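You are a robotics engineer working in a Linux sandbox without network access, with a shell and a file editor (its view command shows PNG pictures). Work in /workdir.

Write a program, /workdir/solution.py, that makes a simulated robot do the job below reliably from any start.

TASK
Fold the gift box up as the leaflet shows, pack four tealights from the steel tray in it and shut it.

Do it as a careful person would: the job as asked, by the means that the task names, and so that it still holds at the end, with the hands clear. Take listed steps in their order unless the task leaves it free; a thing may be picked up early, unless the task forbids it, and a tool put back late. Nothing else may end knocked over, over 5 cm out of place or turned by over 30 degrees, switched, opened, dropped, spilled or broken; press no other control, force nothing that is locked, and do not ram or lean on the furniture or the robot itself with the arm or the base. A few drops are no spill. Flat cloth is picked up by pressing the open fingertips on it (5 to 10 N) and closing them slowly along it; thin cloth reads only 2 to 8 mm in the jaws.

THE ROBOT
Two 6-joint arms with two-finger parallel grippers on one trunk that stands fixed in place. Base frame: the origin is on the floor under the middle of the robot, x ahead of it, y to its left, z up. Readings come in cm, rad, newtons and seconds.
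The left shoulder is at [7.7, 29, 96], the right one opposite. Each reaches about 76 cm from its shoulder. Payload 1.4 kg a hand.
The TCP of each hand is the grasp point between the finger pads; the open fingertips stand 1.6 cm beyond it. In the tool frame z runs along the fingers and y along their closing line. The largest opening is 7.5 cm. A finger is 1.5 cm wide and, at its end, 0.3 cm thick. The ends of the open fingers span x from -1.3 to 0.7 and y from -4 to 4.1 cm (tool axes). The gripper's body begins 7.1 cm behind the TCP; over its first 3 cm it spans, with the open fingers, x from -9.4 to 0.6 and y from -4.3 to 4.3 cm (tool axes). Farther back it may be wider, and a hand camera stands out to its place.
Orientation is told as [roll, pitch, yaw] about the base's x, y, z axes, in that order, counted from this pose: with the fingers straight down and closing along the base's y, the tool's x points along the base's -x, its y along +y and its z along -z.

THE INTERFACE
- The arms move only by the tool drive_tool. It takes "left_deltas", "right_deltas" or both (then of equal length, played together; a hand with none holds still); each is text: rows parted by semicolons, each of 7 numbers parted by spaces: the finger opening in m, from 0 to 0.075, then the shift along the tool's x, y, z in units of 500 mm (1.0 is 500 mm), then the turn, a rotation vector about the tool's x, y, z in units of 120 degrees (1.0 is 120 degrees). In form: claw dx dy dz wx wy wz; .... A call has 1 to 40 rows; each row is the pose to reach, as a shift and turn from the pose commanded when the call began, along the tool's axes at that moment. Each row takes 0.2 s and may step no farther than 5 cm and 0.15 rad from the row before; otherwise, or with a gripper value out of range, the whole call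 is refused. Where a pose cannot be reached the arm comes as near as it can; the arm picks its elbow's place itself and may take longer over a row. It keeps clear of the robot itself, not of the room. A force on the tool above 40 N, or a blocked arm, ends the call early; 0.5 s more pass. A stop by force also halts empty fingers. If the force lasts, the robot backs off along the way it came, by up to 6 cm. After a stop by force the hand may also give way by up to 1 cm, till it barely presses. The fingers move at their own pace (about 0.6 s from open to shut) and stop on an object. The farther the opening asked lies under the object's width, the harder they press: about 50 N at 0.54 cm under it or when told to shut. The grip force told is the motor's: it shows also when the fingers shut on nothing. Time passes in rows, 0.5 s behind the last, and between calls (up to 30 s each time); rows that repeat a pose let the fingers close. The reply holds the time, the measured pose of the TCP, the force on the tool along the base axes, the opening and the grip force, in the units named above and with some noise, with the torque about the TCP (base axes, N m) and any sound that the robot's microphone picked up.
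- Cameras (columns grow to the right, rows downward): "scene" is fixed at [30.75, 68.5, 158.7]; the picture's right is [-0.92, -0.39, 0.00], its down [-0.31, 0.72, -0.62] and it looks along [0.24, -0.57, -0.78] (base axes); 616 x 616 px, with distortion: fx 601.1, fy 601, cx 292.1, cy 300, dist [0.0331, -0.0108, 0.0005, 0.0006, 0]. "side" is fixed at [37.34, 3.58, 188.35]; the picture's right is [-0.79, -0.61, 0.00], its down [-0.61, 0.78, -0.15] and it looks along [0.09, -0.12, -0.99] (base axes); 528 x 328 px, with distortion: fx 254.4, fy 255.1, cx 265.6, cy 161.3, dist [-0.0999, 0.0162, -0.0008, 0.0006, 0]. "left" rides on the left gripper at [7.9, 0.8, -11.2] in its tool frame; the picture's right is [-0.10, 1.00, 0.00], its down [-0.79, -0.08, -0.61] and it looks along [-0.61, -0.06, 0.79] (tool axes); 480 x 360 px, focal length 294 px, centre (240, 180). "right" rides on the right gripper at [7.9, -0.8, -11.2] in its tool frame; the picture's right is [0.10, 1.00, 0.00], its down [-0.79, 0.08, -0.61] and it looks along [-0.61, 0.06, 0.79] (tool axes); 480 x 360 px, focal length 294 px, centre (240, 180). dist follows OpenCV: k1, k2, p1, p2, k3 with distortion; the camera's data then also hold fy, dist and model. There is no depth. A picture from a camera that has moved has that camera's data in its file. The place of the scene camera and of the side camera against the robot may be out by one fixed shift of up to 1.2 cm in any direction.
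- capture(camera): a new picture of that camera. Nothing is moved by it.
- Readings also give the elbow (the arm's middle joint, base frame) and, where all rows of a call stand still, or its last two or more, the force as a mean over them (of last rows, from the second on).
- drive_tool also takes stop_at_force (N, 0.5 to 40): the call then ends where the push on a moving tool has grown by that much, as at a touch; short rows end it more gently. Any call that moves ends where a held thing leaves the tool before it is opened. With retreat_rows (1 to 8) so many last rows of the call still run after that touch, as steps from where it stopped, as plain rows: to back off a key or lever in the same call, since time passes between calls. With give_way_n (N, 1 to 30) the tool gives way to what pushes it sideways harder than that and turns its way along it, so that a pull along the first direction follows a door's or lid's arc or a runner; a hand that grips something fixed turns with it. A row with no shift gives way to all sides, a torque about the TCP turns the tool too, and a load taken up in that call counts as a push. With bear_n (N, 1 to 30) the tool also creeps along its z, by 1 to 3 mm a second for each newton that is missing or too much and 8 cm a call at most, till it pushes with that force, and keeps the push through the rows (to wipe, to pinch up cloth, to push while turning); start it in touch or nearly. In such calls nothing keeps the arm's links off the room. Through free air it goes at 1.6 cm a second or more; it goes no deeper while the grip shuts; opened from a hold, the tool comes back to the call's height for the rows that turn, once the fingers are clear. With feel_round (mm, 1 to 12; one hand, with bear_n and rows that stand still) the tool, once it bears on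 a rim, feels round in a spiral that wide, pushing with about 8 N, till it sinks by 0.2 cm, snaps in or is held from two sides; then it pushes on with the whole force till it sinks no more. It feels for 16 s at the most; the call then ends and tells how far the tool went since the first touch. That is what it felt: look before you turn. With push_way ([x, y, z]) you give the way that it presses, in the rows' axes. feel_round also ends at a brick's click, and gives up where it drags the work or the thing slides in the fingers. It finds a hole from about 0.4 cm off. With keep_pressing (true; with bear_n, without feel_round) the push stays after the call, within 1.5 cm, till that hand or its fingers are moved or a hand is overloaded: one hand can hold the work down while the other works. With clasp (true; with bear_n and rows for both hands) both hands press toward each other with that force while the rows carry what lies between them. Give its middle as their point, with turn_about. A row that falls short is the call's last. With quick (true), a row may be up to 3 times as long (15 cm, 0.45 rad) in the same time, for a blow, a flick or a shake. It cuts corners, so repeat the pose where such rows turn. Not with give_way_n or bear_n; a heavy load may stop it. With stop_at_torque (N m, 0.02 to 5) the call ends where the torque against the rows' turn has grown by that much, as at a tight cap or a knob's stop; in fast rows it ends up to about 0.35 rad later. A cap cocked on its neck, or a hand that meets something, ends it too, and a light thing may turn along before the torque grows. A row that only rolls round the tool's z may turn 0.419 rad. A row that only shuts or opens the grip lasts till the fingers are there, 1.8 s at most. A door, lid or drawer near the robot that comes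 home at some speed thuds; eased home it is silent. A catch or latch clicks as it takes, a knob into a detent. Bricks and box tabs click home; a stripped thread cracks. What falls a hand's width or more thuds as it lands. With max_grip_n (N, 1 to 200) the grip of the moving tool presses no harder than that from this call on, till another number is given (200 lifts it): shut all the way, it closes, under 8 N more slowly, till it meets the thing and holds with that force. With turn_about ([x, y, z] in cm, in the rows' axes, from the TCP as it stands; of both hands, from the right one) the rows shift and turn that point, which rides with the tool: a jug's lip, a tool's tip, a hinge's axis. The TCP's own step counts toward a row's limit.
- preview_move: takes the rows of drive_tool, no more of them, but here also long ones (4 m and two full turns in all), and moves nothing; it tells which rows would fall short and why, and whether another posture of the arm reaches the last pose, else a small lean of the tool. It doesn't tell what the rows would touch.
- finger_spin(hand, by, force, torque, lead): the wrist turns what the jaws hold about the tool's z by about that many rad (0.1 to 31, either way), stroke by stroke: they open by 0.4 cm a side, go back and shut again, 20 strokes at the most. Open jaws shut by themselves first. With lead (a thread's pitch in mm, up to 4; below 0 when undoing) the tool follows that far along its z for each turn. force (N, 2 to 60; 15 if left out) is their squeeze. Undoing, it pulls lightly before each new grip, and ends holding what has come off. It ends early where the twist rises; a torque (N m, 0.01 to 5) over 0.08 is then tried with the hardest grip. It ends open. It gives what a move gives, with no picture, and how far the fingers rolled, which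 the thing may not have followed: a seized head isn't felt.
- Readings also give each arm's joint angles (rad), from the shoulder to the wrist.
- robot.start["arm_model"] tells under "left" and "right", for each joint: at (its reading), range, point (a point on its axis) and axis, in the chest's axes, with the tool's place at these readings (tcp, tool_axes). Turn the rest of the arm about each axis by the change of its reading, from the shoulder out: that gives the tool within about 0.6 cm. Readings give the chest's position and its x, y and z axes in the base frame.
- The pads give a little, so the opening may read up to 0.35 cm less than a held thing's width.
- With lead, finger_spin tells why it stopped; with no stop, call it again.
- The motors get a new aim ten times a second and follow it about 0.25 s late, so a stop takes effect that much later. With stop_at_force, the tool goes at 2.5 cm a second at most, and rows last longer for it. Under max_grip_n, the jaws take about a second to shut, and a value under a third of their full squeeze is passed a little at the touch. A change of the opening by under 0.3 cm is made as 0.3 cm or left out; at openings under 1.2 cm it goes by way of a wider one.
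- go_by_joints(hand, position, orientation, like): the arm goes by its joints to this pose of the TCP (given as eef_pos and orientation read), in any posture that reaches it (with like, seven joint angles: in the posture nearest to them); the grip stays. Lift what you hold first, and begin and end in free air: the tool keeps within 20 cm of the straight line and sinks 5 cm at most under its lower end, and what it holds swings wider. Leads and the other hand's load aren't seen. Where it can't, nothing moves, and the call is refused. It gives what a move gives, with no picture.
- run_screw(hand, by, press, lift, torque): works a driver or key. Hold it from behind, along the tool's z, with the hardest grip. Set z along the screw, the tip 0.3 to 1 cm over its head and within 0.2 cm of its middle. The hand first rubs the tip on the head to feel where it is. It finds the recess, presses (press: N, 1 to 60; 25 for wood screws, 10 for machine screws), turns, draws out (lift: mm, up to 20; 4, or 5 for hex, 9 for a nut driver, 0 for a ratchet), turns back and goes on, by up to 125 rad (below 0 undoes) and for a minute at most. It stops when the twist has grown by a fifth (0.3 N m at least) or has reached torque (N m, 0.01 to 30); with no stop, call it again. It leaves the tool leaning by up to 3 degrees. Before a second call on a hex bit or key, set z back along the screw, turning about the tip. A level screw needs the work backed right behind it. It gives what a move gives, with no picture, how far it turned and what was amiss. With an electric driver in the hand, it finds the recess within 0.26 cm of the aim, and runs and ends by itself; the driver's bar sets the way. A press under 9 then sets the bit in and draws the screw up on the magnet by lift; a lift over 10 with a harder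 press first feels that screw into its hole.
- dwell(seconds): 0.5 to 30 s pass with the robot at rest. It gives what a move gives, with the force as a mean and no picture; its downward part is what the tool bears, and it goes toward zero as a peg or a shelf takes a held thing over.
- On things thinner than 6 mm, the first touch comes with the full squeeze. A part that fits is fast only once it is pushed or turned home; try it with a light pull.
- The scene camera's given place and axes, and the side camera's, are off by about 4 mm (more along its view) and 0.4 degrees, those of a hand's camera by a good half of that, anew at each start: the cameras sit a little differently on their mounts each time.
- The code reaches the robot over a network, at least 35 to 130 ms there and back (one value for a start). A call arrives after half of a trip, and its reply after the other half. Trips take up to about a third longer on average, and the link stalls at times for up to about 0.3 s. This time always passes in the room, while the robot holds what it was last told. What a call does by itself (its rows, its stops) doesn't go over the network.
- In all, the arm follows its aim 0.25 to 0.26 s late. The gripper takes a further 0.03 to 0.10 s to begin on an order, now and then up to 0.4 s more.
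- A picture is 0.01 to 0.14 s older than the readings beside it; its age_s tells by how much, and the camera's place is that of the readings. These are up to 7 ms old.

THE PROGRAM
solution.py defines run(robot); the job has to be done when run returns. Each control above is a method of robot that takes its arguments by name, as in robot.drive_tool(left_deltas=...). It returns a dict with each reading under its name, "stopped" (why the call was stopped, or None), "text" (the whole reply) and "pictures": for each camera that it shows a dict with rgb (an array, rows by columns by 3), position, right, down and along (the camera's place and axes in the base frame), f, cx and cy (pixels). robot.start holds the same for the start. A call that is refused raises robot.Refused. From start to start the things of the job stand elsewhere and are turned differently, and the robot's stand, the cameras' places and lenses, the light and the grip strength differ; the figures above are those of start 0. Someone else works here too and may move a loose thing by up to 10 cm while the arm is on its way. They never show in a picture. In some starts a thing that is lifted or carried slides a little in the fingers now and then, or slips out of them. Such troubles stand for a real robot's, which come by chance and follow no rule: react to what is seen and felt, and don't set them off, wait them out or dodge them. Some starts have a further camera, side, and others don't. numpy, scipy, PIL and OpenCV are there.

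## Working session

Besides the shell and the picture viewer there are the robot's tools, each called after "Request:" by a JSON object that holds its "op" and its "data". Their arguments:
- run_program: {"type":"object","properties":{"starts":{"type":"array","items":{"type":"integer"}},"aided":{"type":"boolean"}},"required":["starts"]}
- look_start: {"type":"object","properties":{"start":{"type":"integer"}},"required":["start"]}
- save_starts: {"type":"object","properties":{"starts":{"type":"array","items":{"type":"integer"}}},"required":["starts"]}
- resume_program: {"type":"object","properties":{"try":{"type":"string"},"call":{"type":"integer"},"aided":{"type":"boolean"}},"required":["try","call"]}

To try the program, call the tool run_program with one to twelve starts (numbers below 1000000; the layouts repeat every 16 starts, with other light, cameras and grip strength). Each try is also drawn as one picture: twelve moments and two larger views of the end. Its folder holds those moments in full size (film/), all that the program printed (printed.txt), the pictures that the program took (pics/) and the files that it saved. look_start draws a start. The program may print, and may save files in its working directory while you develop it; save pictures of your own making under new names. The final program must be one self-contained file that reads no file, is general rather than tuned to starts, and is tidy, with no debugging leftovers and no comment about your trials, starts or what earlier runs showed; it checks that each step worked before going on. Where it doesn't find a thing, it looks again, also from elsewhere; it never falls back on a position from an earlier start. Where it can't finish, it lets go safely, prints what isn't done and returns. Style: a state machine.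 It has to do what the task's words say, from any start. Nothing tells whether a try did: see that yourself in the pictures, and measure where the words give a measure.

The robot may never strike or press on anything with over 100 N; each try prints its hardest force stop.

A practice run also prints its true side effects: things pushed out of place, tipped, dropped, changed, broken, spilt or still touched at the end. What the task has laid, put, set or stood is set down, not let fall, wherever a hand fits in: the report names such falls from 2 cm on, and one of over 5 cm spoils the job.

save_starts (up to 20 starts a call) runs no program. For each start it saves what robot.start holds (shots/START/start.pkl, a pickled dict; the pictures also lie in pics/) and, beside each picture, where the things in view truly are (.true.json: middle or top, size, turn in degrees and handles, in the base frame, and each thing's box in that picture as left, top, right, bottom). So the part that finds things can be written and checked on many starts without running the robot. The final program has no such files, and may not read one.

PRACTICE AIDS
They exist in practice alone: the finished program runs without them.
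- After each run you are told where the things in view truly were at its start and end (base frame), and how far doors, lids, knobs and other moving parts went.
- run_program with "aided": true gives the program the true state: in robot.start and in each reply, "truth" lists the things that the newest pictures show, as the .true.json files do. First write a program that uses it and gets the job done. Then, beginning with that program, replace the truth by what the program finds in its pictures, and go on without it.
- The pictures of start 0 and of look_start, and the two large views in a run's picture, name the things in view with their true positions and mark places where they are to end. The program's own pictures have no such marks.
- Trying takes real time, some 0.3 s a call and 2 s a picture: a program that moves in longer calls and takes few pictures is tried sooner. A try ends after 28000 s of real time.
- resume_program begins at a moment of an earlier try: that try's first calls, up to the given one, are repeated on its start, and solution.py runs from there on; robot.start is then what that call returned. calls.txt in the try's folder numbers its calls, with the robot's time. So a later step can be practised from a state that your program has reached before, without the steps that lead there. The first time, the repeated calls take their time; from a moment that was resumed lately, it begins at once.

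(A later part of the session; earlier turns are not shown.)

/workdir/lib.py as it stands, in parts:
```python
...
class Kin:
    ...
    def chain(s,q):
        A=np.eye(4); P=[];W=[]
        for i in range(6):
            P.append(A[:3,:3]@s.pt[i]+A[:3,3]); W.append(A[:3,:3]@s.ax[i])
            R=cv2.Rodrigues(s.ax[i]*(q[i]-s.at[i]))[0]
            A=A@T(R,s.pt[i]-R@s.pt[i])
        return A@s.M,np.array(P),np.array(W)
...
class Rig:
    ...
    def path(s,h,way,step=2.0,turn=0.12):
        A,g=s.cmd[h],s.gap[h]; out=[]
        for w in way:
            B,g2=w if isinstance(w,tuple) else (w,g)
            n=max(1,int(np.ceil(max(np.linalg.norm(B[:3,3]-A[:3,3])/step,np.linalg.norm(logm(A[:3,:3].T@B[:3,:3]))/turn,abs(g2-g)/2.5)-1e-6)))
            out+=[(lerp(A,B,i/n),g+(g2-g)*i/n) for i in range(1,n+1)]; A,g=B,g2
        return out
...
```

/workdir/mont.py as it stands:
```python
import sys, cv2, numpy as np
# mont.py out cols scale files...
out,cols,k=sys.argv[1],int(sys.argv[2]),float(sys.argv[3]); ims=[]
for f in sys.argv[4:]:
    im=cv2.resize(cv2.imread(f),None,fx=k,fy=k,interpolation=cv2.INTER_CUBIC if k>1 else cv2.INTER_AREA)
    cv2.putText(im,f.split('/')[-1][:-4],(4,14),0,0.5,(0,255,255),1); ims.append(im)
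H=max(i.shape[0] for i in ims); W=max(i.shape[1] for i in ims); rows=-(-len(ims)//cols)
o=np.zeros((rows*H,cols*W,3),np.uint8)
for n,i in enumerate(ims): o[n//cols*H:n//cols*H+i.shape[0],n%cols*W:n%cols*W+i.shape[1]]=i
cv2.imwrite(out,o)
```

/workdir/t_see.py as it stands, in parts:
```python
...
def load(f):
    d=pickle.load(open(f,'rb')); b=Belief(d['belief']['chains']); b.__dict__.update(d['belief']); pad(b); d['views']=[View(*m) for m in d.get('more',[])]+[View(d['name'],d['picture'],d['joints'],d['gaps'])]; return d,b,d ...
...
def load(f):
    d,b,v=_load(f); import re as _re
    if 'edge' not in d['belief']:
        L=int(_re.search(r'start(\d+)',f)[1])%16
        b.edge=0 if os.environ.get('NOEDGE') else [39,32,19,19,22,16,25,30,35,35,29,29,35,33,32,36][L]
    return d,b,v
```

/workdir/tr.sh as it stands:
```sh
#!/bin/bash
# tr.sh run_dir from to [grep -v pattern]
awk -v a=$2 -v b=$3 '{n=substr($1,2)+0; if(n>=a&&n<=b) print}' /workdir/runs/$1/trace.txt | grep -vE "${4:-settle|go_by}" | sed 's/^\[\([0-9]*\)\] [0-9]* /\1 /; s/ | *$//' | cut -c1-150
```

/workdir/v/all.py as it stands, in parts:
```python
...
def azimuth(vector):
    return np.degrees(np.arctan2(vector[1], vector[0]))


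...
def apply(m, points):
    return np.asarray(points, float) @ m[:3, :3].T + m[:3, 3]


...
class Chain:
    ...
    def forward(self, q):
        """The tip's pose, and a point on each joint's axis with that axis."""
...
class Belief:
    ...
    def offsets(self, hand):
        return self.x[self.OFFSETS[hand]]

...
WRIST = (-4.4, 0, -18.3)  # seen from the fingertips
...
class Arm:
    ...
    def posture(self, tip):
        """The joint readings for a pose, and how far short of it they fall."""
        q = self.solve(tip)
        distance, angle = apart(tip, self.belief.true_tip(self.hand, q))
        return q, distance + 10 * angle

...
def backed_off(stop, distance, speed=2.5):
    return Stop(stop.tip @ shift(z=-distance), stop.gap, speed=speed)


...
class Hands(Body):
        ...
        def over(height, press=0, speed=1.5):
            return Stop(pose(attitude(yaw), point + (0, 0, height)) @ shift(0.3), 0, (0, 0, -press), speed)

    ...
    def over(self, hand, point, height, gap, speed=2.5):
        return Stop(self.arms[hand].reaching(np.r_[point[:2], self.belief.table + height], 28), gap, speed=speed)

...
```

```bash
cd /workdir && for s in 5 9; do echo s$s; grep "fold_back_ears" runs/097_start$s/trace.txt | head -46 | sed 's/fold_back_ears.//' | grep -E "be[+-]=" | cut -c1-130; done; grep -E "fold_ear ri" runs/097_start{4,5,6,9}/log.txt | cut -c1-130 | sed 's/runs.097_//; s/.log.txt//'
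```

```text
s5
[305] 453 fold_ear r 5.4,11.8,1.2 err 0.3,0.0,-0.0 g4.0 N0 F5 | be+=17
[306] 454 fold_ear r 4.2,11.3,1.2 err 0.5,0.3,-0.0 g4.0 N0 F5 | be+=32
[307] 455 fold_ear r 2.7,10.0,1.3 err 0.1,0.2,0.1 g4.0 N0 F7 | be+=59
[308] 456 fold_ear r 2.0,8.2,1.3 err -0.2,0.1,0.1 g4.0 N0 F6 | be+=82 | 37.7 6.1 180
[309] 457 fold_ear r 3.5,7.4,0.8 err 0.0,0.2,-0.4 g1.6 N1 F5 | be+=99 | 37.6 6.1 179
[310] 458 fold_ear r 4.3,6.7,1.0 err -0.5,0.4,-0.2 g0.4 N51 F5 | in=109 be+=94 rim=72 | 36.6 7.1 176 tilt 1
[311] 460 fold_ear r 4.7,5.3,1.2 err -1.1,0.1,-0.0 g0.3 N51 F5 | be+=108 s+=88 | 36.3 7.1 176 tilt 2
[312] 460 fold_ear r 4.9,5.2,1.2 err -0.9,-0.0,0.0 g0.3 N51 F5 | be+=109 | 36.1 7.1 176 tilt 2
[314] 472 fold_ear r 1.9,7.7,10.0 err -0.4,-0.1,-0.2 g4.0 N0 F2 | be+=64 s+=89 | 36.8 6.8 178 tilt 1
[320] 484 fold_ear r 2.0,7.9,1.5 err -0.2,-0.2,0.3 g4.0 N0 F6 | be+=87
[321] 486 fold_ear r 3.6,7.5,1.0 err 0.0,0.3,-0.2 g1.6 N0 F4 | be+=99
[322] 487 fold_ear r 4.5,7.4,0.9 err -0.3,1.1,-0.3 g0.5 N51 F8 | in=107 be+=85 s+=90 rim=73 | 36.0 7.8 175 tilt 2
[323] 488 fold_ear r 5.2,5.1,1.2 err -1.0,0.2,-0.0 g0.4 N51 F6 | be+=106 s+=89 | 35.5 7.9 174 tilt 2
[326] 501 fold_ear r 1.9,7.4,10.1 err -0.4,-0.3,-0.1 g4.0 N0 F2 | be+=64 | 36.9 7.1 178
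[332] 512 fold_ear r 2.1,8.1,1.5 err -0.2,0.0,0.3 g4.0 N0 F4 | be+=86 | 36.9 7.0 178 tilt 1
[333] 513 fold_ear r 3.5,7.3,1.1 err -0.0,0.1,-0.1 g1.6 N0 F5 | be+=104
[334] 514 fold_ear r 4.4,6.2,1.2 err -0.4,-0.1,0.0 g0.0 N37 F5 | be+=120 s+=90 | 36.4 7.2 177 tilt 1
[335] 516 fold_ear r 6.2,4.4,1.4 err -0.2,-0.4,0.2 g0.0 N37 F6 | be+=151 | 36.4 7.1 177 tilt 1
[338] 529 fold_ear r 2.2,7.7,10.3 err -0.1,0.0,0.1 g4.0 N0 F3 | be+=91 | 36.6 7.0 178 tilt 1
[348] 540 fold_ear r -5.6,13.4,0.9 err 0.1,0.1,-0.3 g4.0 N1 F7 | be-=10
[349] 541 fold_ear r -4.3,13.0,1.0 err -0.1,0.4,-0.2 g4.0 N0 F6 | be-=28
[350] 542 fold_ear r -3.1,11.7,1.1 err 0.0,0.3,-0.1 g4.0 N0 F3 | be-=52
[351] 543 fold_ear r -2.7,10.0,1.5 err 0.1,0.2,0.3 g4.0 N0 F6 | be-=82 | 36.7 6.9 178
[352] 544 fold_ear r -4.0,7.9,1.5 err 0.2,-0.1,0.3 g1.6 N0 F5 | be-=112 | 36.8 6.9 179 tilt 1
[353] 546 fold_ear r -4.3,7.2,0.6 err 1.3,0.8,-0.5 g0.0 N40 F4 | be-=107 | 36.9 6.9 179 tilt 1
[354] 547 fold_ear r -6.7,4.8,1.5 err 0.1,-0.8,0.3 g0.0 N39 F6 | be-=156 | 37.0 6.9 179
[357] 559 fold_ear r -3.2,9.2,10.2 err -0.4,-0.4,-0.0 g4.0 N0 F2 | be-=93 | 37.2 6.7 179
s9
[304] 452 fold_ear r 5.5,12.0,1.3 err 0.3,0.0,0.1 g4.0 N0 F5 | be+=15
[305] 454 fold_ear r 4.1,11.4,1.2 err 0.4,0.2,0.0 g4.0 N1 F5 | be+=34
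[306] 454 fold_ear r 2.8,9.9,1.2 err 0.2,-0.1,0.0 g4.0 N0 F7 | be+=63
[307] 455 fold_ear r 2.2,8.3,1.3 err 0.0,0.0,0.1 g4.0 N0 F6 | be+=87
[308] 456 fold_ear r 3.4,7.4,0.7 err -0.2,0.1,-0.5 g1.6 N0 F6 | be+=104
[309] 458 fold_ear r 4.3,6.0,1.5 err -0.6,-0.3,0.3 g0.0 N43 F6 | be+=123 | 41.0 6.5 180
[310] 459 fold_ear r 5.0,4.8,1.6 err -0.8,-0.4,0.4 g0.0 N43 F6 | be+=139
[311] 460 fold_ear r 5.7,5.3,1.2 err -0.1,0.1,0.0 g0.0 N42 F3 | be+=142
[313] 472 fold_ear r 1.9,8.0,10.0 err -0.3,-0.0,-0.2 g4.0 N0 F2 | be+=85
[324] 486 fold_ear r -5.3,13.4,0.8 err 0.1,0.2,-0.4 g4.0 N0 F7 | be-=17
[325] 486 fold_ear r -3.9,12.8,0.7 err 0.1,0.3,-0.5 g4.0 N0 F8 | be-=38
[326] 488 fold_ear r -3.0,11.4,1.1 err -0.0,0.1,-0.1 g4.0 N0 F4 | be-=64
[327] 488 fold_ear r -2.7,9.8,1.7 err -0.1,0.0,0.5 g4.0 N0 F7 | be-=95
[328] 489 fold_ear r -3.6,7.7,1.7 err 0.4,-0.2,0.6 g1.6 N0 F7 | be-=120
[329] 491 fold_ear r -4.0,7.5,0.5 err 1.5,1.1,-0.6 g0.0 N45 F4 | be-=111 | 41.1 6.6 -180
[330] 492 fold_ear r -6.9,4.7,1.7 err -0.2,-0.9,0.6 g0.0 N45 F5 | be-=162
[331] 492 fold_ear r -6.9,5.2,1.5 err -0.2,-0.4,0.3 g0.0 N44 F1 | be-=159
[333] 504 fold_ear r -3.2,9.0,10.2 err -0.5,-0.4,0.0 g4.0 N0 F2 | be-=91 | 41.1 6.6 -179
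start4:[365] fold_ear ri 216/162 x1 box -0.5 -0.0 -1 z0.5 | rim=89~8(70)* in=90~9(110)*
start4:[380] fold_ear ri 406/338 x1 box -0.3 0.3 0 z0.5 | rim=89~8(72)* in=90~9(108)* be+=59~1(58)
start4:[393] fold_ear ri 397/334 x1 box -0.4 0.2 1 z0.5 | rim=89~8(74)* in=90~9(106)* be+=72~1(72)
start4:[405] fold_ear ri 397/336 x1 box -0.4 0.2 -0 z0.6 |
start4:[430] fold_ear ri 236/178 x1 box -0.3 0.2 0 z0.5 |
start4:[441] fold_ear ri 415/334 x2 box -0.3 0.2 0 z0.6 |
start4:[453] fold_ear ri 406/335 x1 box -0.4 0.2 -0 z0.6 |
start4:[466] fold_ear ri 403/335 x1 box -0.4 0.2 1 z0.6 |
start4:[491] fold_ear ri 238/179 x1 box -0.3 0.1 0 z0.6 |
start4:[503] fold_ear ri 407/336 x1 box -0.3 0.1 0 z0.6 | be+=81~1(82)
start4:[507] fold_ear ri 147/107 x1 box -0.3 0.5 0 z0.6 |
start4:[523] fold_ear ri 389/317 x7 box -0.5 0.3 1 z0.6 | be-=89~1(90)
start5:[302] fold_ear ri 217/154 x1 box 0.1 -0.2 -1 z0.2 | rim=88~8(70)* in=90~9(110)*
start5:[317] fold_ear ri 415/327 x7 box 0.1 -0.1 0 z0.0 | rim=89~8(72)* in=90~9(109)* be+=64~1(64)
start5:[329] fold_ear ri 397/322 x1 box 0.0 -0.0 1 z0.1 | rim=89~9(74)* in=90~9(107)*
start5:[341] fold_ear ri 404/317 x1 box 0.1 0.1 0 z0.1 | rim=89~9(74)* in=90~9(106)* be+=89~1(91)
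start5:[345] fold_ear ri 155/118 x1 box 0.2 -0.2 0 z0.1 | in=90~9(106)*
start5:[360] fold_ear ri 410/317 x7 box -0.1 0.1 1 z0.3 | rim=89~9(74)* in=90~9(106)* be-=92~1(93)
start6:[362] fold_ear ri 219/161 x1 box -0.1 0.1 0 z0.2 | rim=89~8(70)* in=90~9(110)* fe-=99~8(90)*
start6:[378] fold_ear ri 423/318 x1 box -0.0 0.2 1 z0.2 | rim=89~8(70)* in=90~9(110)* be+=86~1(87) fe-=99~9(90)*
start6:[382] fold_ear ri 162/118 x1 box 0.1 0.5 1 z0.2 | rim=89~9(70)* in=90~9(110)* fe-=99~9(90)*
start6:[398] fold_ear ri 419/313 x1 box -0.1 0.2 1 z0.2 | rim=89~9(70)* in=90~9(110)* fe-=99~9(90)* be-=93~1(94)
start9:[301] fold_ear ri 200/162 x1 box -0.0 0.2 0 z0.1 |
start9:[316] fold_ear ri 373/319 x7 box -0.1 0.5 1 z0.2 | be+=84~1(85)
start9:[320] fold_ear ri 142/116 x1 box -0.2 0.6 0 z0.2 |
start9:[336] fold_ear ri 371/306 x7 box -0.2 0.4 0 z0.2 | be-=90~1(91)
```

```bash
cd /workdir && cat sm.py; grep -E "^ +\[(511|51[0-9])\]" runs/097_start5/log.txt | cut -c1-260;  grep -E "^ +\[(531|550)\]" runs/097_start6/log.txt | cut -c1-260; cat src/g_packing.py
```

```text
"""Short summary of runs: sm.py RUN [starts]"""
import sys,glob,re
for d in sorted(glob.glob('/workdir/runs/%s_start*'%sys.argv[1]),key=lambda d:int(d.split('start')[1])):
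    if sys.argv[2:] and d.split('start')[1] not in sys.argv[2:]: continue
    line='## '+d.split('/')[-1]; said={}; state=None
    for l in open(d+'/log.txt'):
        l=l.strip()
        if l.startswith('=='):
            m=re.match(r'== (\w+) \(call (\d+)',l)
            if m[1]!=state and m[1] not in('find_things','move_tray_aside','make_room','check'): line+=' |%s@%s'%(m[1].replace('raise_','').replace('fold_','').replace('_wall','').replace('_side',''),m[2])
            state=m[1]
        elif l.startswith('TROUBLE'): line+=' !!'+re.sub(r'stopped in row (\d+) \(\w+ hand\): (.{0,30}).* in ',r'r\1 \2 in ',l[8:]).replace('the ','')[:100]
        elif l.startswith('END'): line+='\n  '+(' '.join(w for w in l.split() if '=' not in w or l.split()[1]!='None' or abs(float(w.split('=')[1])-90)>7.5))
        elif l.startswith('[') and '|' in l and 'survey' not in l:
            a=[]; n=l.split(']')[0][1:]; deed=l.split()[1]
            for w in l.split('|')[1].split():
                m=re.match(r'(\S+)=(-?\d+)~\d+(?:\((-?\d+)(\??)\))?(\*?)',w); h,e=m[1],int(m[2]); t=None if m[3] is None or m[4] else int(m[3])
                old=said.get(h,(0,0))
                if h[:2] in('fe','be') and e<5 and (t is None or t<5) and abs(e-(t if t is not None else e))<15: continue
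                if abs(e-old[0])<6 and (t is None or abs(t-old[1])<6): continue
                said[h]=(e,e if t is None else t); a.append('%s=%d'%(h,e)+('?' if t is None else '(%d)'%t if abs(t-e)>4 else ''))
            if a or 'LOST' in l: line+=' %s:%s%s'%(n,','.join(a),'LOST' if 'LOST' in l else '')
            elif deed in('kink_rim','fold_up') and ' x1 ' not in l: line+=' .'
        elif '!!' in l and 'held thing' not in l: line+=' %s!%s'%(l.split(']')[0][1:],'F' if 'force' in l else 'B' if 'blocked' in l else 'S' if 'short' in l else 'click' if 'click' in l else 'thud' if 'thud' in l else '?')
        elif l.startswith(('Traceback','ENOUGH')) or 'Error' in l: line+=' '+l[:80]
    print(line)
   [511] set_tealight/carry_tealight !! ['the right forearm leant on something, up to 9 N']
   [531] pack/take_tealight !! ['the right forearm leant on something, up to 9 N']
   [550] pack/take_tealight !! ['the right forearm leant on something, up to 6 N']

    # -- the lid

    def back_angles(self):
        angles = self.belief.angles
        return angles["back"], angles["lid"]

    def expect_back(self, *pairs):
        self.belief.guesses = [{"back": back, "lid": lid} for back, lid in pairs]
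        self.belief.expect_shift(0.6, 2)

    def lid_section(self, hand):
        return Section(self.arms[hand], "back", samples=[(-8, 0), (-8, 30), (3, 30)])

    def stop_front(self, hand):
        """Stand shut fingers before the front wall, so that the box cannot slide that way."""
        cut = Section(self.arms[hand], "front", samples=[(0, 18), (0, 35)])
        self.approach(hand, cut.stop((-3, 12), 10).tip, 0)
        self.look(hand)
        self.move(hand, cut.stop((-2.5, 8), 35), cut.stop((-2, 3), 35), cut.stop((-0.6, 3), 35, speed=1))
        self.holding.add(hand)
        return cut

    def lift_by_wing(self, hand):
        """Lift the lid by a wing, so that its end stays off the table."""
        belief = self.belief

        def grasp(hinge, fin, share, lift):
            """On a wing, with the lid lifted so far; the hand turns by a `share` of that."""
            side = side_of(hinge)
            wing = panel_poses(belief.box, {**belief.angles, "back": 0.8 * lift, "lid": 0.2 * lift})[hinge]
            point = apply(wing, (side * (PANELS["wing+"].pivot[0] + 1.9), 24, CARD / 2))
            turn = rx(share * lift) @ ry(side * (90 - belief.angles[hinge])) @ attitude(fin)
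            return pose(belief.box[:3, :3] @ turn, point)

        way = min(product(("wing+", "wing-"), (90, -90), (0.67, 0.45)), key=lambda way: -2 * way[2]
                  + self.arms[hand].awkwardness(*[grasp(*way, lift) for lift in (0, 30, 65)]))

        def stop(lift, gap=0):
            return Stop(grasp(*way, lift), gap, speed=2)

        self.approach(hand, backed_off(stop(0), 9).tip, 4)
        self.look(hand)
        self.expect_back((12, 0), (0, 0), (25, 3))
        self.move(hand, backed_off(stop(0, 4), 7), backed_off(stop(0, 4), 4), stop(0, 4))
        self.settle(hand)
        self.grip(hand, 0, 12)
        self.move(hand, *[stop(lift) for lift in (10, 20, 30, 40)])
        self.move(hand, stop(52), stop(65))
        self.wait(2)
        self.move(hand, *[stop(lift) for lift in (52, 40, 28)])
        self.grip(hand, 4, 12)
        self.move(hand, backed_off(stop(28, 4), 6))
        self.approach(hand, self.lid_section(hand).stop((-19, 19), 10).tip, 7.5)
        self.look(hand)

    def sweep_lid(self, hand):
        """Slide a finger under the lid's end and sweep the back wall upright."""
        cut = self.lid_section(hand)
        self.approach(hand, cut.stop((-19, 19), 10).tip, 7.5)
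        self.look(hand)
        back, lid = self.back_angles()
        x, z = on_lid(back, lid, LID)
        low = max(0.5, z - 2.5)
        self.expect_back((45, 10), (back, lid), (30, 5), (55, 20), (60, 40))
        self.move(hand, *[cut.stop(point, lean, OUTER, 7.5, speed=speed) for point, lean, speed in (
            ((x - 4, z + 7), 44, 3), ((x - 2.5, low), 50, 1.5), ((x + 2, low), 50, 1.5))])
        way = ((back + 10, 8, 50, 14.3), (max(back + 15, 35), 11, 50, 14), (55, 12, 50, 13.8),
               (75, 14, 48, 13.5), (88, 24, 45, 13.2), (90, 36, 42, 13))
        self.move(hand, *[cut.stop(on_lid(b, l, along), lean, OUTER, 7.5, 0.5 * heading(b + l + 90), 2)
                          for b, l, lean, along in way])
        self.wait(1.5)
        self.move(hand, cut.stop(on_lid(80, 22, 13), 45, OUTER, 7.5, speed=2),
                  cut.stop(on_lid(55, 15, 13.5), 48, OUTER, 7.5, speed=2),
                  cut.stop(on_lid(55, 15, 13.5) + [-11, 2], 50, OUTER, 7.5))
        self.look(hand)

    def close_lid(self, hand, front):
        """One hand, astride the back corner, brings the lid down. The other, which waits in the
        section `front`, folds the flap in and stays at the rim as a shoehorn for it."""
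        belief, helper, cut = self.belief, front.arm.hand, self.lid_section(hand)

        def astride(back, lid, push=0.0, speed=1.5, off=0.0):
            lean = np.interp(back + lid, (65, 90, 120, 157, 180), (50, 42, 38, 34, 14))
            inward = heading(back + lid + 90)
            off += CARD / 2 + 0.35 * max(0, inward @ [cos(lean), sin(lean)])
            point = on_lid(back, lid, np.interp(back + lid, (157, 180), (6.3, 6.9)), off)
            return cut.stop(point, lean, INNER, 7.5, push * inward, speed)

        def at_flap(lid, flap, offset, push=0.0, speed=1.2):
            x, z = on_panels([90, lid, flap], [WALL, LID, FLAP], 0)
            return front.stop(np.array([2 * HALF_LENGTH - x, z]) - offset, 18, force=(push, 0), speed=speed)

        def at_rim(x, z, push=0.0):
            return front.stop((x, z), 22, force=(push, 0), speed=0.8)

        back, lid = self.back_angles()
        upright = max(lid + 10, 25)
        self.parked.discard(hand)
        self.move(hand, cut.stop((-23, 15), 38, gap=7.5))
        self.expect_back((50, 50), (45, 15), (65, 55), (55, 30), (90, 90), (80, 75))
        self.move(hand, astride(back, lid, speed=2.5, off=3), astride(back, lid, off=0.5),
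                  astride((back + 90) / 2, (lid + upright) / 2, 1), astride(90, upright, 1))
        self.move(hand, *[astride(90, fold, 2) for fold in np.linspace(upright, 67, 4)[1:]])
        self.settle(hand)
        self.move(helper, front.stop((-3, 3), 35), front.stop((-4, 8.5), 18))
        self.settle(helper)
        belief.guesses = [{"lid": fold} for fold in (64, 54, 74)]
        belief.expect_angle("back", 90, 1)
        belief.loosen(3, "flap")
        self.look(helper)
        lid, flap = belief.angles["lid"], belief.angles["flap"]
        self.expect_back((90, 92), (50, 55), (80, 75), (65, 55), (90, 80), (45, 25))
        belief.expect_angle("flap", 70, 12)
        self.move(helper, at_flap(lid, flap, (1.3, 1.1)), at_flap(lid, flap, (0.3, 1.0), 1),
                  *[at_flap(lid, fold, (0.3, 1.0), 3) for fold in np.linspace(flap, 100, 4)[1:]])
        self.move_both({hand: [astride(90, 72, 4, 0.5)], helper: [at_flap(69, 103, (0.3, 1.0), 4, 0.8)]})
        self.move_both({hand: [astride(90, 79, 6, 0.5)], helper: [at_rim(1.3, 5.0, 4)]})
        self.move(hand, astride(90, 88, 13, 0.5))
        self.wait(1)
        self.move_both({hand: [astride(90, 90, 10, 0.5)], helper: [at_rim(0.4, 6.0), at_rim(-2.5, 6.2)]})
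        self.wait(1.5)
        self.move(hand, astride(90, 90), astride(90, 90, off=2.5),
                  cut.stop((-3, 14), 25, gap=7.5), cut.stop((-16, 22), 15, gap=7.5))
        self.move(helper, front.stop((-5, 12), 18))
        self.holding.discard(helper)
        self.look(helper)

    def push_box(self, hand, distance):
        """Push the shut box to the robot's left, with two fingers on its wall."""
        belief = self.belief

        def stop(travel, height, speed=2.5):
            yaw = azimuth(belief.box[:3, 1] * np.sign(belief.box[1, 1]))
            point = belief.box[:3, 3] + rz(yaw) @ [travel - HALF_LENGTH - 1.3, 0, height]
            return Stop(pose(attitude(yaw, 25), point), 7.5, speed=speed)

        self.approach(hand, stop(-3, 13).tip, 7.5)
        self.look(hand)
        goal = shift(*(stop(distance, 0).tip - stop(0, 0).tip)[:2, 3]) @ belief.box
        self.move(hand, stop(-2, 9), stop(-2, 2.8), stop(distance, 2.8, 1), stop(distance - 2, 2.8),
                  stop(distance - 3, 13))
        belief.expect_box(goal, 1.0, 4)
        self.look(hand)

    # -- the tray and the tealights

    def tealights(self, view, height=None):
        self.belief.see_fingertips(view)
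        height = self.belief.table + WAX if height is None else height
        return view.find_tealights(self.belief.camera(view)[0], height)

    def see_tray(self, hand):
        """Whether the tray shows in the hand's camera, near where it is believed to be."""
        view = self.view(hand)
        self.belief.see_fingertips(view)
        found = find_tray(view, self.belief.camera(view)[0], self.tray, self.belief.table)
        if found is not None:
            self.tray = found
        return found is not None

    def locate_tray(self, hand):
        """Look at the tray from above, if need be from several sides."""
        for aside in ((0, 0, 0), (0, 8, 0), (0, -8, 0), (-7, 0, 0)):
            self.approach(hand, self.arms[hand].viewpoint(self.tray[:3, 3] + aside, 40), 0)
            if self.see_tray(hand):
                return
        raise Failed("the tray is not to be seen")

    def slide_tray(self, hand, goal):
        """Take the tray by the middle of one side of its rim and slide it to a place."""
        arm, tray = self.arms[hand], self.tray
        grasps = [pose(rz(side)) @ pose(attitude(fin, lean), (TRAY_HALF - 0.3, 0, 0))
                  for side, fin, lean in product((0, 90, 180, 270), (90, -90), (0, 15, 30))]
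        grasp = min(grasps, key=lambda grasp: arm.awkwardness(tray @ grasp, goal @ grasp) + 3 * grasp[2, 2])
        self.approach(hand, tray @ grasp @ shift(3, 0, -15), 0)
        if not self.see_tray(hand) or apart(self.tray, tray)[0] > 3:
            raise Failed("the tray is not where it was")
        start = Stop(self.tray @ grasp, 4.5, speed=1)
        self.move(hand, backed_off(start, 8), backed_off(start, 3))
        self.settle(hand)
        self.move(hand, start, raised(start, -1.5, 1))
        level = shift(z=arm.tip[2, 3] + 0.2 - start.tip[2, 3])
        start, end = Stop(level @ start.tip, 4.5), Stop(level @ goal @ grasp, 0, speed=2)
        self.move(hand, start)
        self.grip(hand, 0)
        if not 0.07 < arm.opening < 0.9:
            raise Failed("the tray's rim is not between the fingers")
        if self.tray_home is None:
            self.tray_home = self.tray
        try:
            self.move(hand, end)
            self.settle(hand)
        finally:
            self.tray = inverse(level) @ arm.tip @ inverse(grasp)
        self.grip(hand, 3.5)
        self.move(hand, backed_off(Stop(end.tip), 10))

    def holds_tealight(self, hand):
        arm = self.arms[hand]
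        return arm.gap == 0 and 1.5 < arm.opening < 5.6 and arm.squeeze > 3

    def over(self, hand, point, height, gap, speed=2.5):
        return Stop(self.arms[hand].reaching(np.r_[point[:2], self.belief.table + height], 28), gap, speed=speed)

    def take_tealight(self, hand, light):
        for _ in range(3):
            self.move(hand, backed_off(self.over(hand, light, 1, 7), 11, 3.5))
            seen = self.tealights(self.view(hand))
            if not seen:
                raise Failed("the tealight is not where it was")
            nearest = min(seen, key=lambda point: np.linalg.norm(point - light))
            moved, light = np.linalg.norm(nearest - light) > 2.5, nearest
            if not moved:
                break
        self.move(hand, backed_off(self.over(hand, light, 1, 7), 2.8), self.over(hand, light, 0.8, 7, 1.2))
        self.settle(hand)
        self.taken_from = light
        self.grip(hand, 0, 12)
        if not self.holds_tealight(hand):
            raise Failed("the fingers have missed the tealight")

    def set_tealight(self, hand, place):
        """Carry the tealight just over the walls and stand it at a place on the box's floor."""
        arm, belief = self.arms[hand], self.belief
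        self.carry_tealight(hand, apply(belief.box, place))
        view = self.look(hand)
        offsets = [point - arm.tip[:3, 3] for point in self.tealights(view, arm.tip[2, 3] + 1.3)]
        offset = min(offsets + [np.full(3, 9.0)], key=np.linalg.norm)
        self.stand_tealight(hand, apply(belief.box, place) - offset * (np.linalg.norm(offset[:2]) < 2))

    def carry_tealight(self, hand, point):
        self.move(hand, self.over(hand, self.arms[hand].tip[:3, 3], 8, 0), self.over(hand, point, 8, 0, 3),
                  through=False)

    def stand_tealight(self, hand, point):
        self.move(hand, self.over(hand, point, 6.8, 0), self.over(hand, point, 3.4, 0), through=False)
        self.settle(hand)
        self.move(hand, self.over(hand, point, 0.55, 0, 1), through=False)
        if self.arms[hand].tip[2, 3] > self.belief.table + 2.6:
            raise Failed("something is under the tealight")
        self.grip(hand, 6.2)
        self.move(hand, self.over(hand, point, 11, 6.2))
```

```bash
cd /workdir && grep -l "leant" runs/*/log.txt | tail -12 | tr '\n' ' '; echo; grep -h "leant" runs/09*/log.txt | cut -c1-110; ./tr.sh 097_start5 505 512 zzz; ./tr.sh 097_start6 528 533 zzz; grep -E "^(510|511)\b" runs/097_start5/calls.txt | cut -c1-300; python - <<'E'
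import sys,pickle; sys.path.insert(0,'/workdir')
from dev import *
job,name,n,truth=pickle.load(open('runs/097_start5/cp/499_pack.pkl','rb')); arm=job.arms['right']
for p in ([34.8,-44.9],[43,-45],[35,-36],[43,-36],[48,-43]):
    for h,b in ((1,11),(0.8,0),(8,0)):
        tip=backed_off(job.over('right',np.array(p),h,7),b).tip; q,s=arm.posture(tip); _,pts,_=arm.chain.forward(q+job.belief.offsets('right'))
        print(p,h,b,'yaw %.0f'%azimuth(-tip[:,0]),'short %.1f'%s,'elbow',pts[2].round(0),'j4',pts[3].round(0),'j5',pts[4].round(0),'wrist',apply(tip,WRIST).round(0),'cam',apply(tip,(7.9,0,-12.8)).round(0))
E
python mont.py v/m.jpg 3 0.8 shots/5/pics/000_scene.png shots/6/pics/000_scene.png shots/5/pics/000_side.png
```

```text
runs/064_start14/log.txt runs/064_start5/log.txt runs/064_start8/log.txt runs/066_start11/log.txt runs/066_start15/log.txt runs/066_start5/log.txt runs/084_start5/log.txt runs/097_start5/log.txt runs/097_start6/log.txt 
   [511] set_tealight/carry_tealight !! ['the right forearm leant on something, up to 9 N']
   [531] pack/take_tealight !! ['the right forearm leant on something, up to 9 N']
   [550] pack/take_tealight !! ['the right forearm leant on something, up to 6 N']
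506 pack/take_tealight r 0.7,46.3,9.8 err 0.4,-0.2,-0.3 g7.0 N0 F2
508 pack/take_tealight r 2.2,52.2,0.8 err 0.3,-0.1,-0.0 g7.0 N0 F3
509 take_tealight/settle r 1.7,52.3,0.8 err -0.1,0.0,-0.0 g7.0 N0 F1
510 take_tealight/grip r 1.6,52.3,0.7 err -0.3,0.0,-0.1 g4.7 N9 F2
511 set_tealight/carry_tealight r 3.0,-3.0,8.2 err -0.1,-0.3,0.2 g4.7 N9 F6
528 approach/swing go_by r -1.3,45.9,21.0 err -9.9,35.8,5.3 g7.0 N0 F5
529 spare_tealight/approach r -0.5,45.7,20.9 err 0.3,0.1,0.0 g7.0 N0 F6
531 pack/take_tealight r 4.4,42.3,10.5 err 1.5,-0.2,-0.2 g7.0 N0 F3
533 pack/take_tealight r -4.0,43.2,0.6 err 0.3,-0.1,-0.2 g7.0 N0 F4
510 805.6 s drive_tool
511 811.4 s drive_tool
[34.8, -44.9] 1 11 yaw -107 short 0.0 elbow [ 17. -31. 121.] j4 [ 39. -33. 109.] j5 [ 42. -33. 101.] wrist [ 39. -33. 102.] cam [ 41. -26.  90.]
[34.8, -44.9] 0.8 0 yaw -107 short 0.0 elbow [ 20. -34. 119.] j4 [ 36. -39. 100.] j5 [ 40. -40.  92.] wrist [ 37. -39.  93.] cam [ 39. -32.  81.]
[34.8, -44.9] 8 0 yaw -107 short 0.0 elbow [ 16. -33. 121.] j4 [ 36. -39. 107.] j5 [ 40. -40. 100.] wrist [ 37. -39. 100.] cam [ 39. -32.  88.]
[43, -45] 1 11 yaw -102 short 0.0 elbow [ 22. -31. 118.] j4 [ 46. -33. 109.] j5 [ 49. -33. 101.] wrist [ 46. -33. 102.] cam [ 47. -26.  90.]
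[43, -45] 0.8 0 yaw -102 short 0.0 elbow [ 25. -34. 116.] j4 [ 44. -39. 100.] j5 [ 48. -40.  93.] wrist [ 44. -39.  93.] cam [ 46. -32.  81.]
[43, -45] 8 0 yaw -102 short 0.0 elbow [ 22. -34. 118.] j4 [ 44. -39. 107.] j5 [ 48. -40. 100.] wrist [ 44. -39. 100.] cam [ 46. -32.  88.]
[35, -36] 1 11 yaw -12 short 0.0 elbow [ -1. -29. 121.] j4 [ 21. -33. 110.] j5 [ 28. -35. 105.] wrist [ 25. -34. 103.] cam [ 17. -32.  92.]
[35, -36] 0.8 0 yaw -12 short 0.0 elbow [ 14. -32. 122.] j4 [ 26. -34. 100.] j5 [ 33. -36.  95.] wrist [ 30. -35.  93.] cam [ 22. -33.  83.]
[35, -36] 8 0 yaw -12 short 0.0 elbow [  7. -30. 122.] j4 [ 26. -34. 107.] j5 [ 33. -36. 102.] wrist [ 30. -35. 100.] cam [ 22. -33.  90.]
[43, -36] 1 11 yaw -9 short 0.0 elbow [  8. -30. 122.] j4 [ 29. -34. 110.] j5 [ 36. -35. 105.] wrist [ 33. -34. 103.] cam [ 25. -33.  92.]
[43, -36] 0.8 0 yaw -9 short 0.0 elbow [ 19. -32. 120.] j4 [ 34. -35. 100.] j5 [ 41. -36.  95.] wrist [ 38. -35.  93.] cam [ 30. -34.  83.]
[43, -36] 8 0 yaw -9 short 0.0 elbow [ 14. -31. 122.] j4 [ 34. -35. 107.] j5 [ 41. -36. 102.] wrist [ 38. -35. 100.] cam [ 30. -34.  90.]
[48, -43] 1 11 yaw -77 short 0.0 elbow [ 20. -31. 119.] j4 [ 44. -33. 110.] j5 [ 49. -34. 104.] wrist [ 46. -33. 103.] cam [ 44. -25.  92.]
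[48, -43] 0.8 0 yaw -77 short 0.0 elbow [ 25. -34. 116.] j4 [ 45. -38. 100.] j5 [ 50. -39.  94.] wrist [ 47. -38.  93.] cam [ 45. -30.  83.]
[48, -43] 8 0 yaw -77 short 0.0 elbow [ 22. -33. 118.] j4 [ 45. -38. 107.] j5 [ 50. -39. 101.] wrist [ 47. -38. 100.] cam [ 45. -30.  90.]
```

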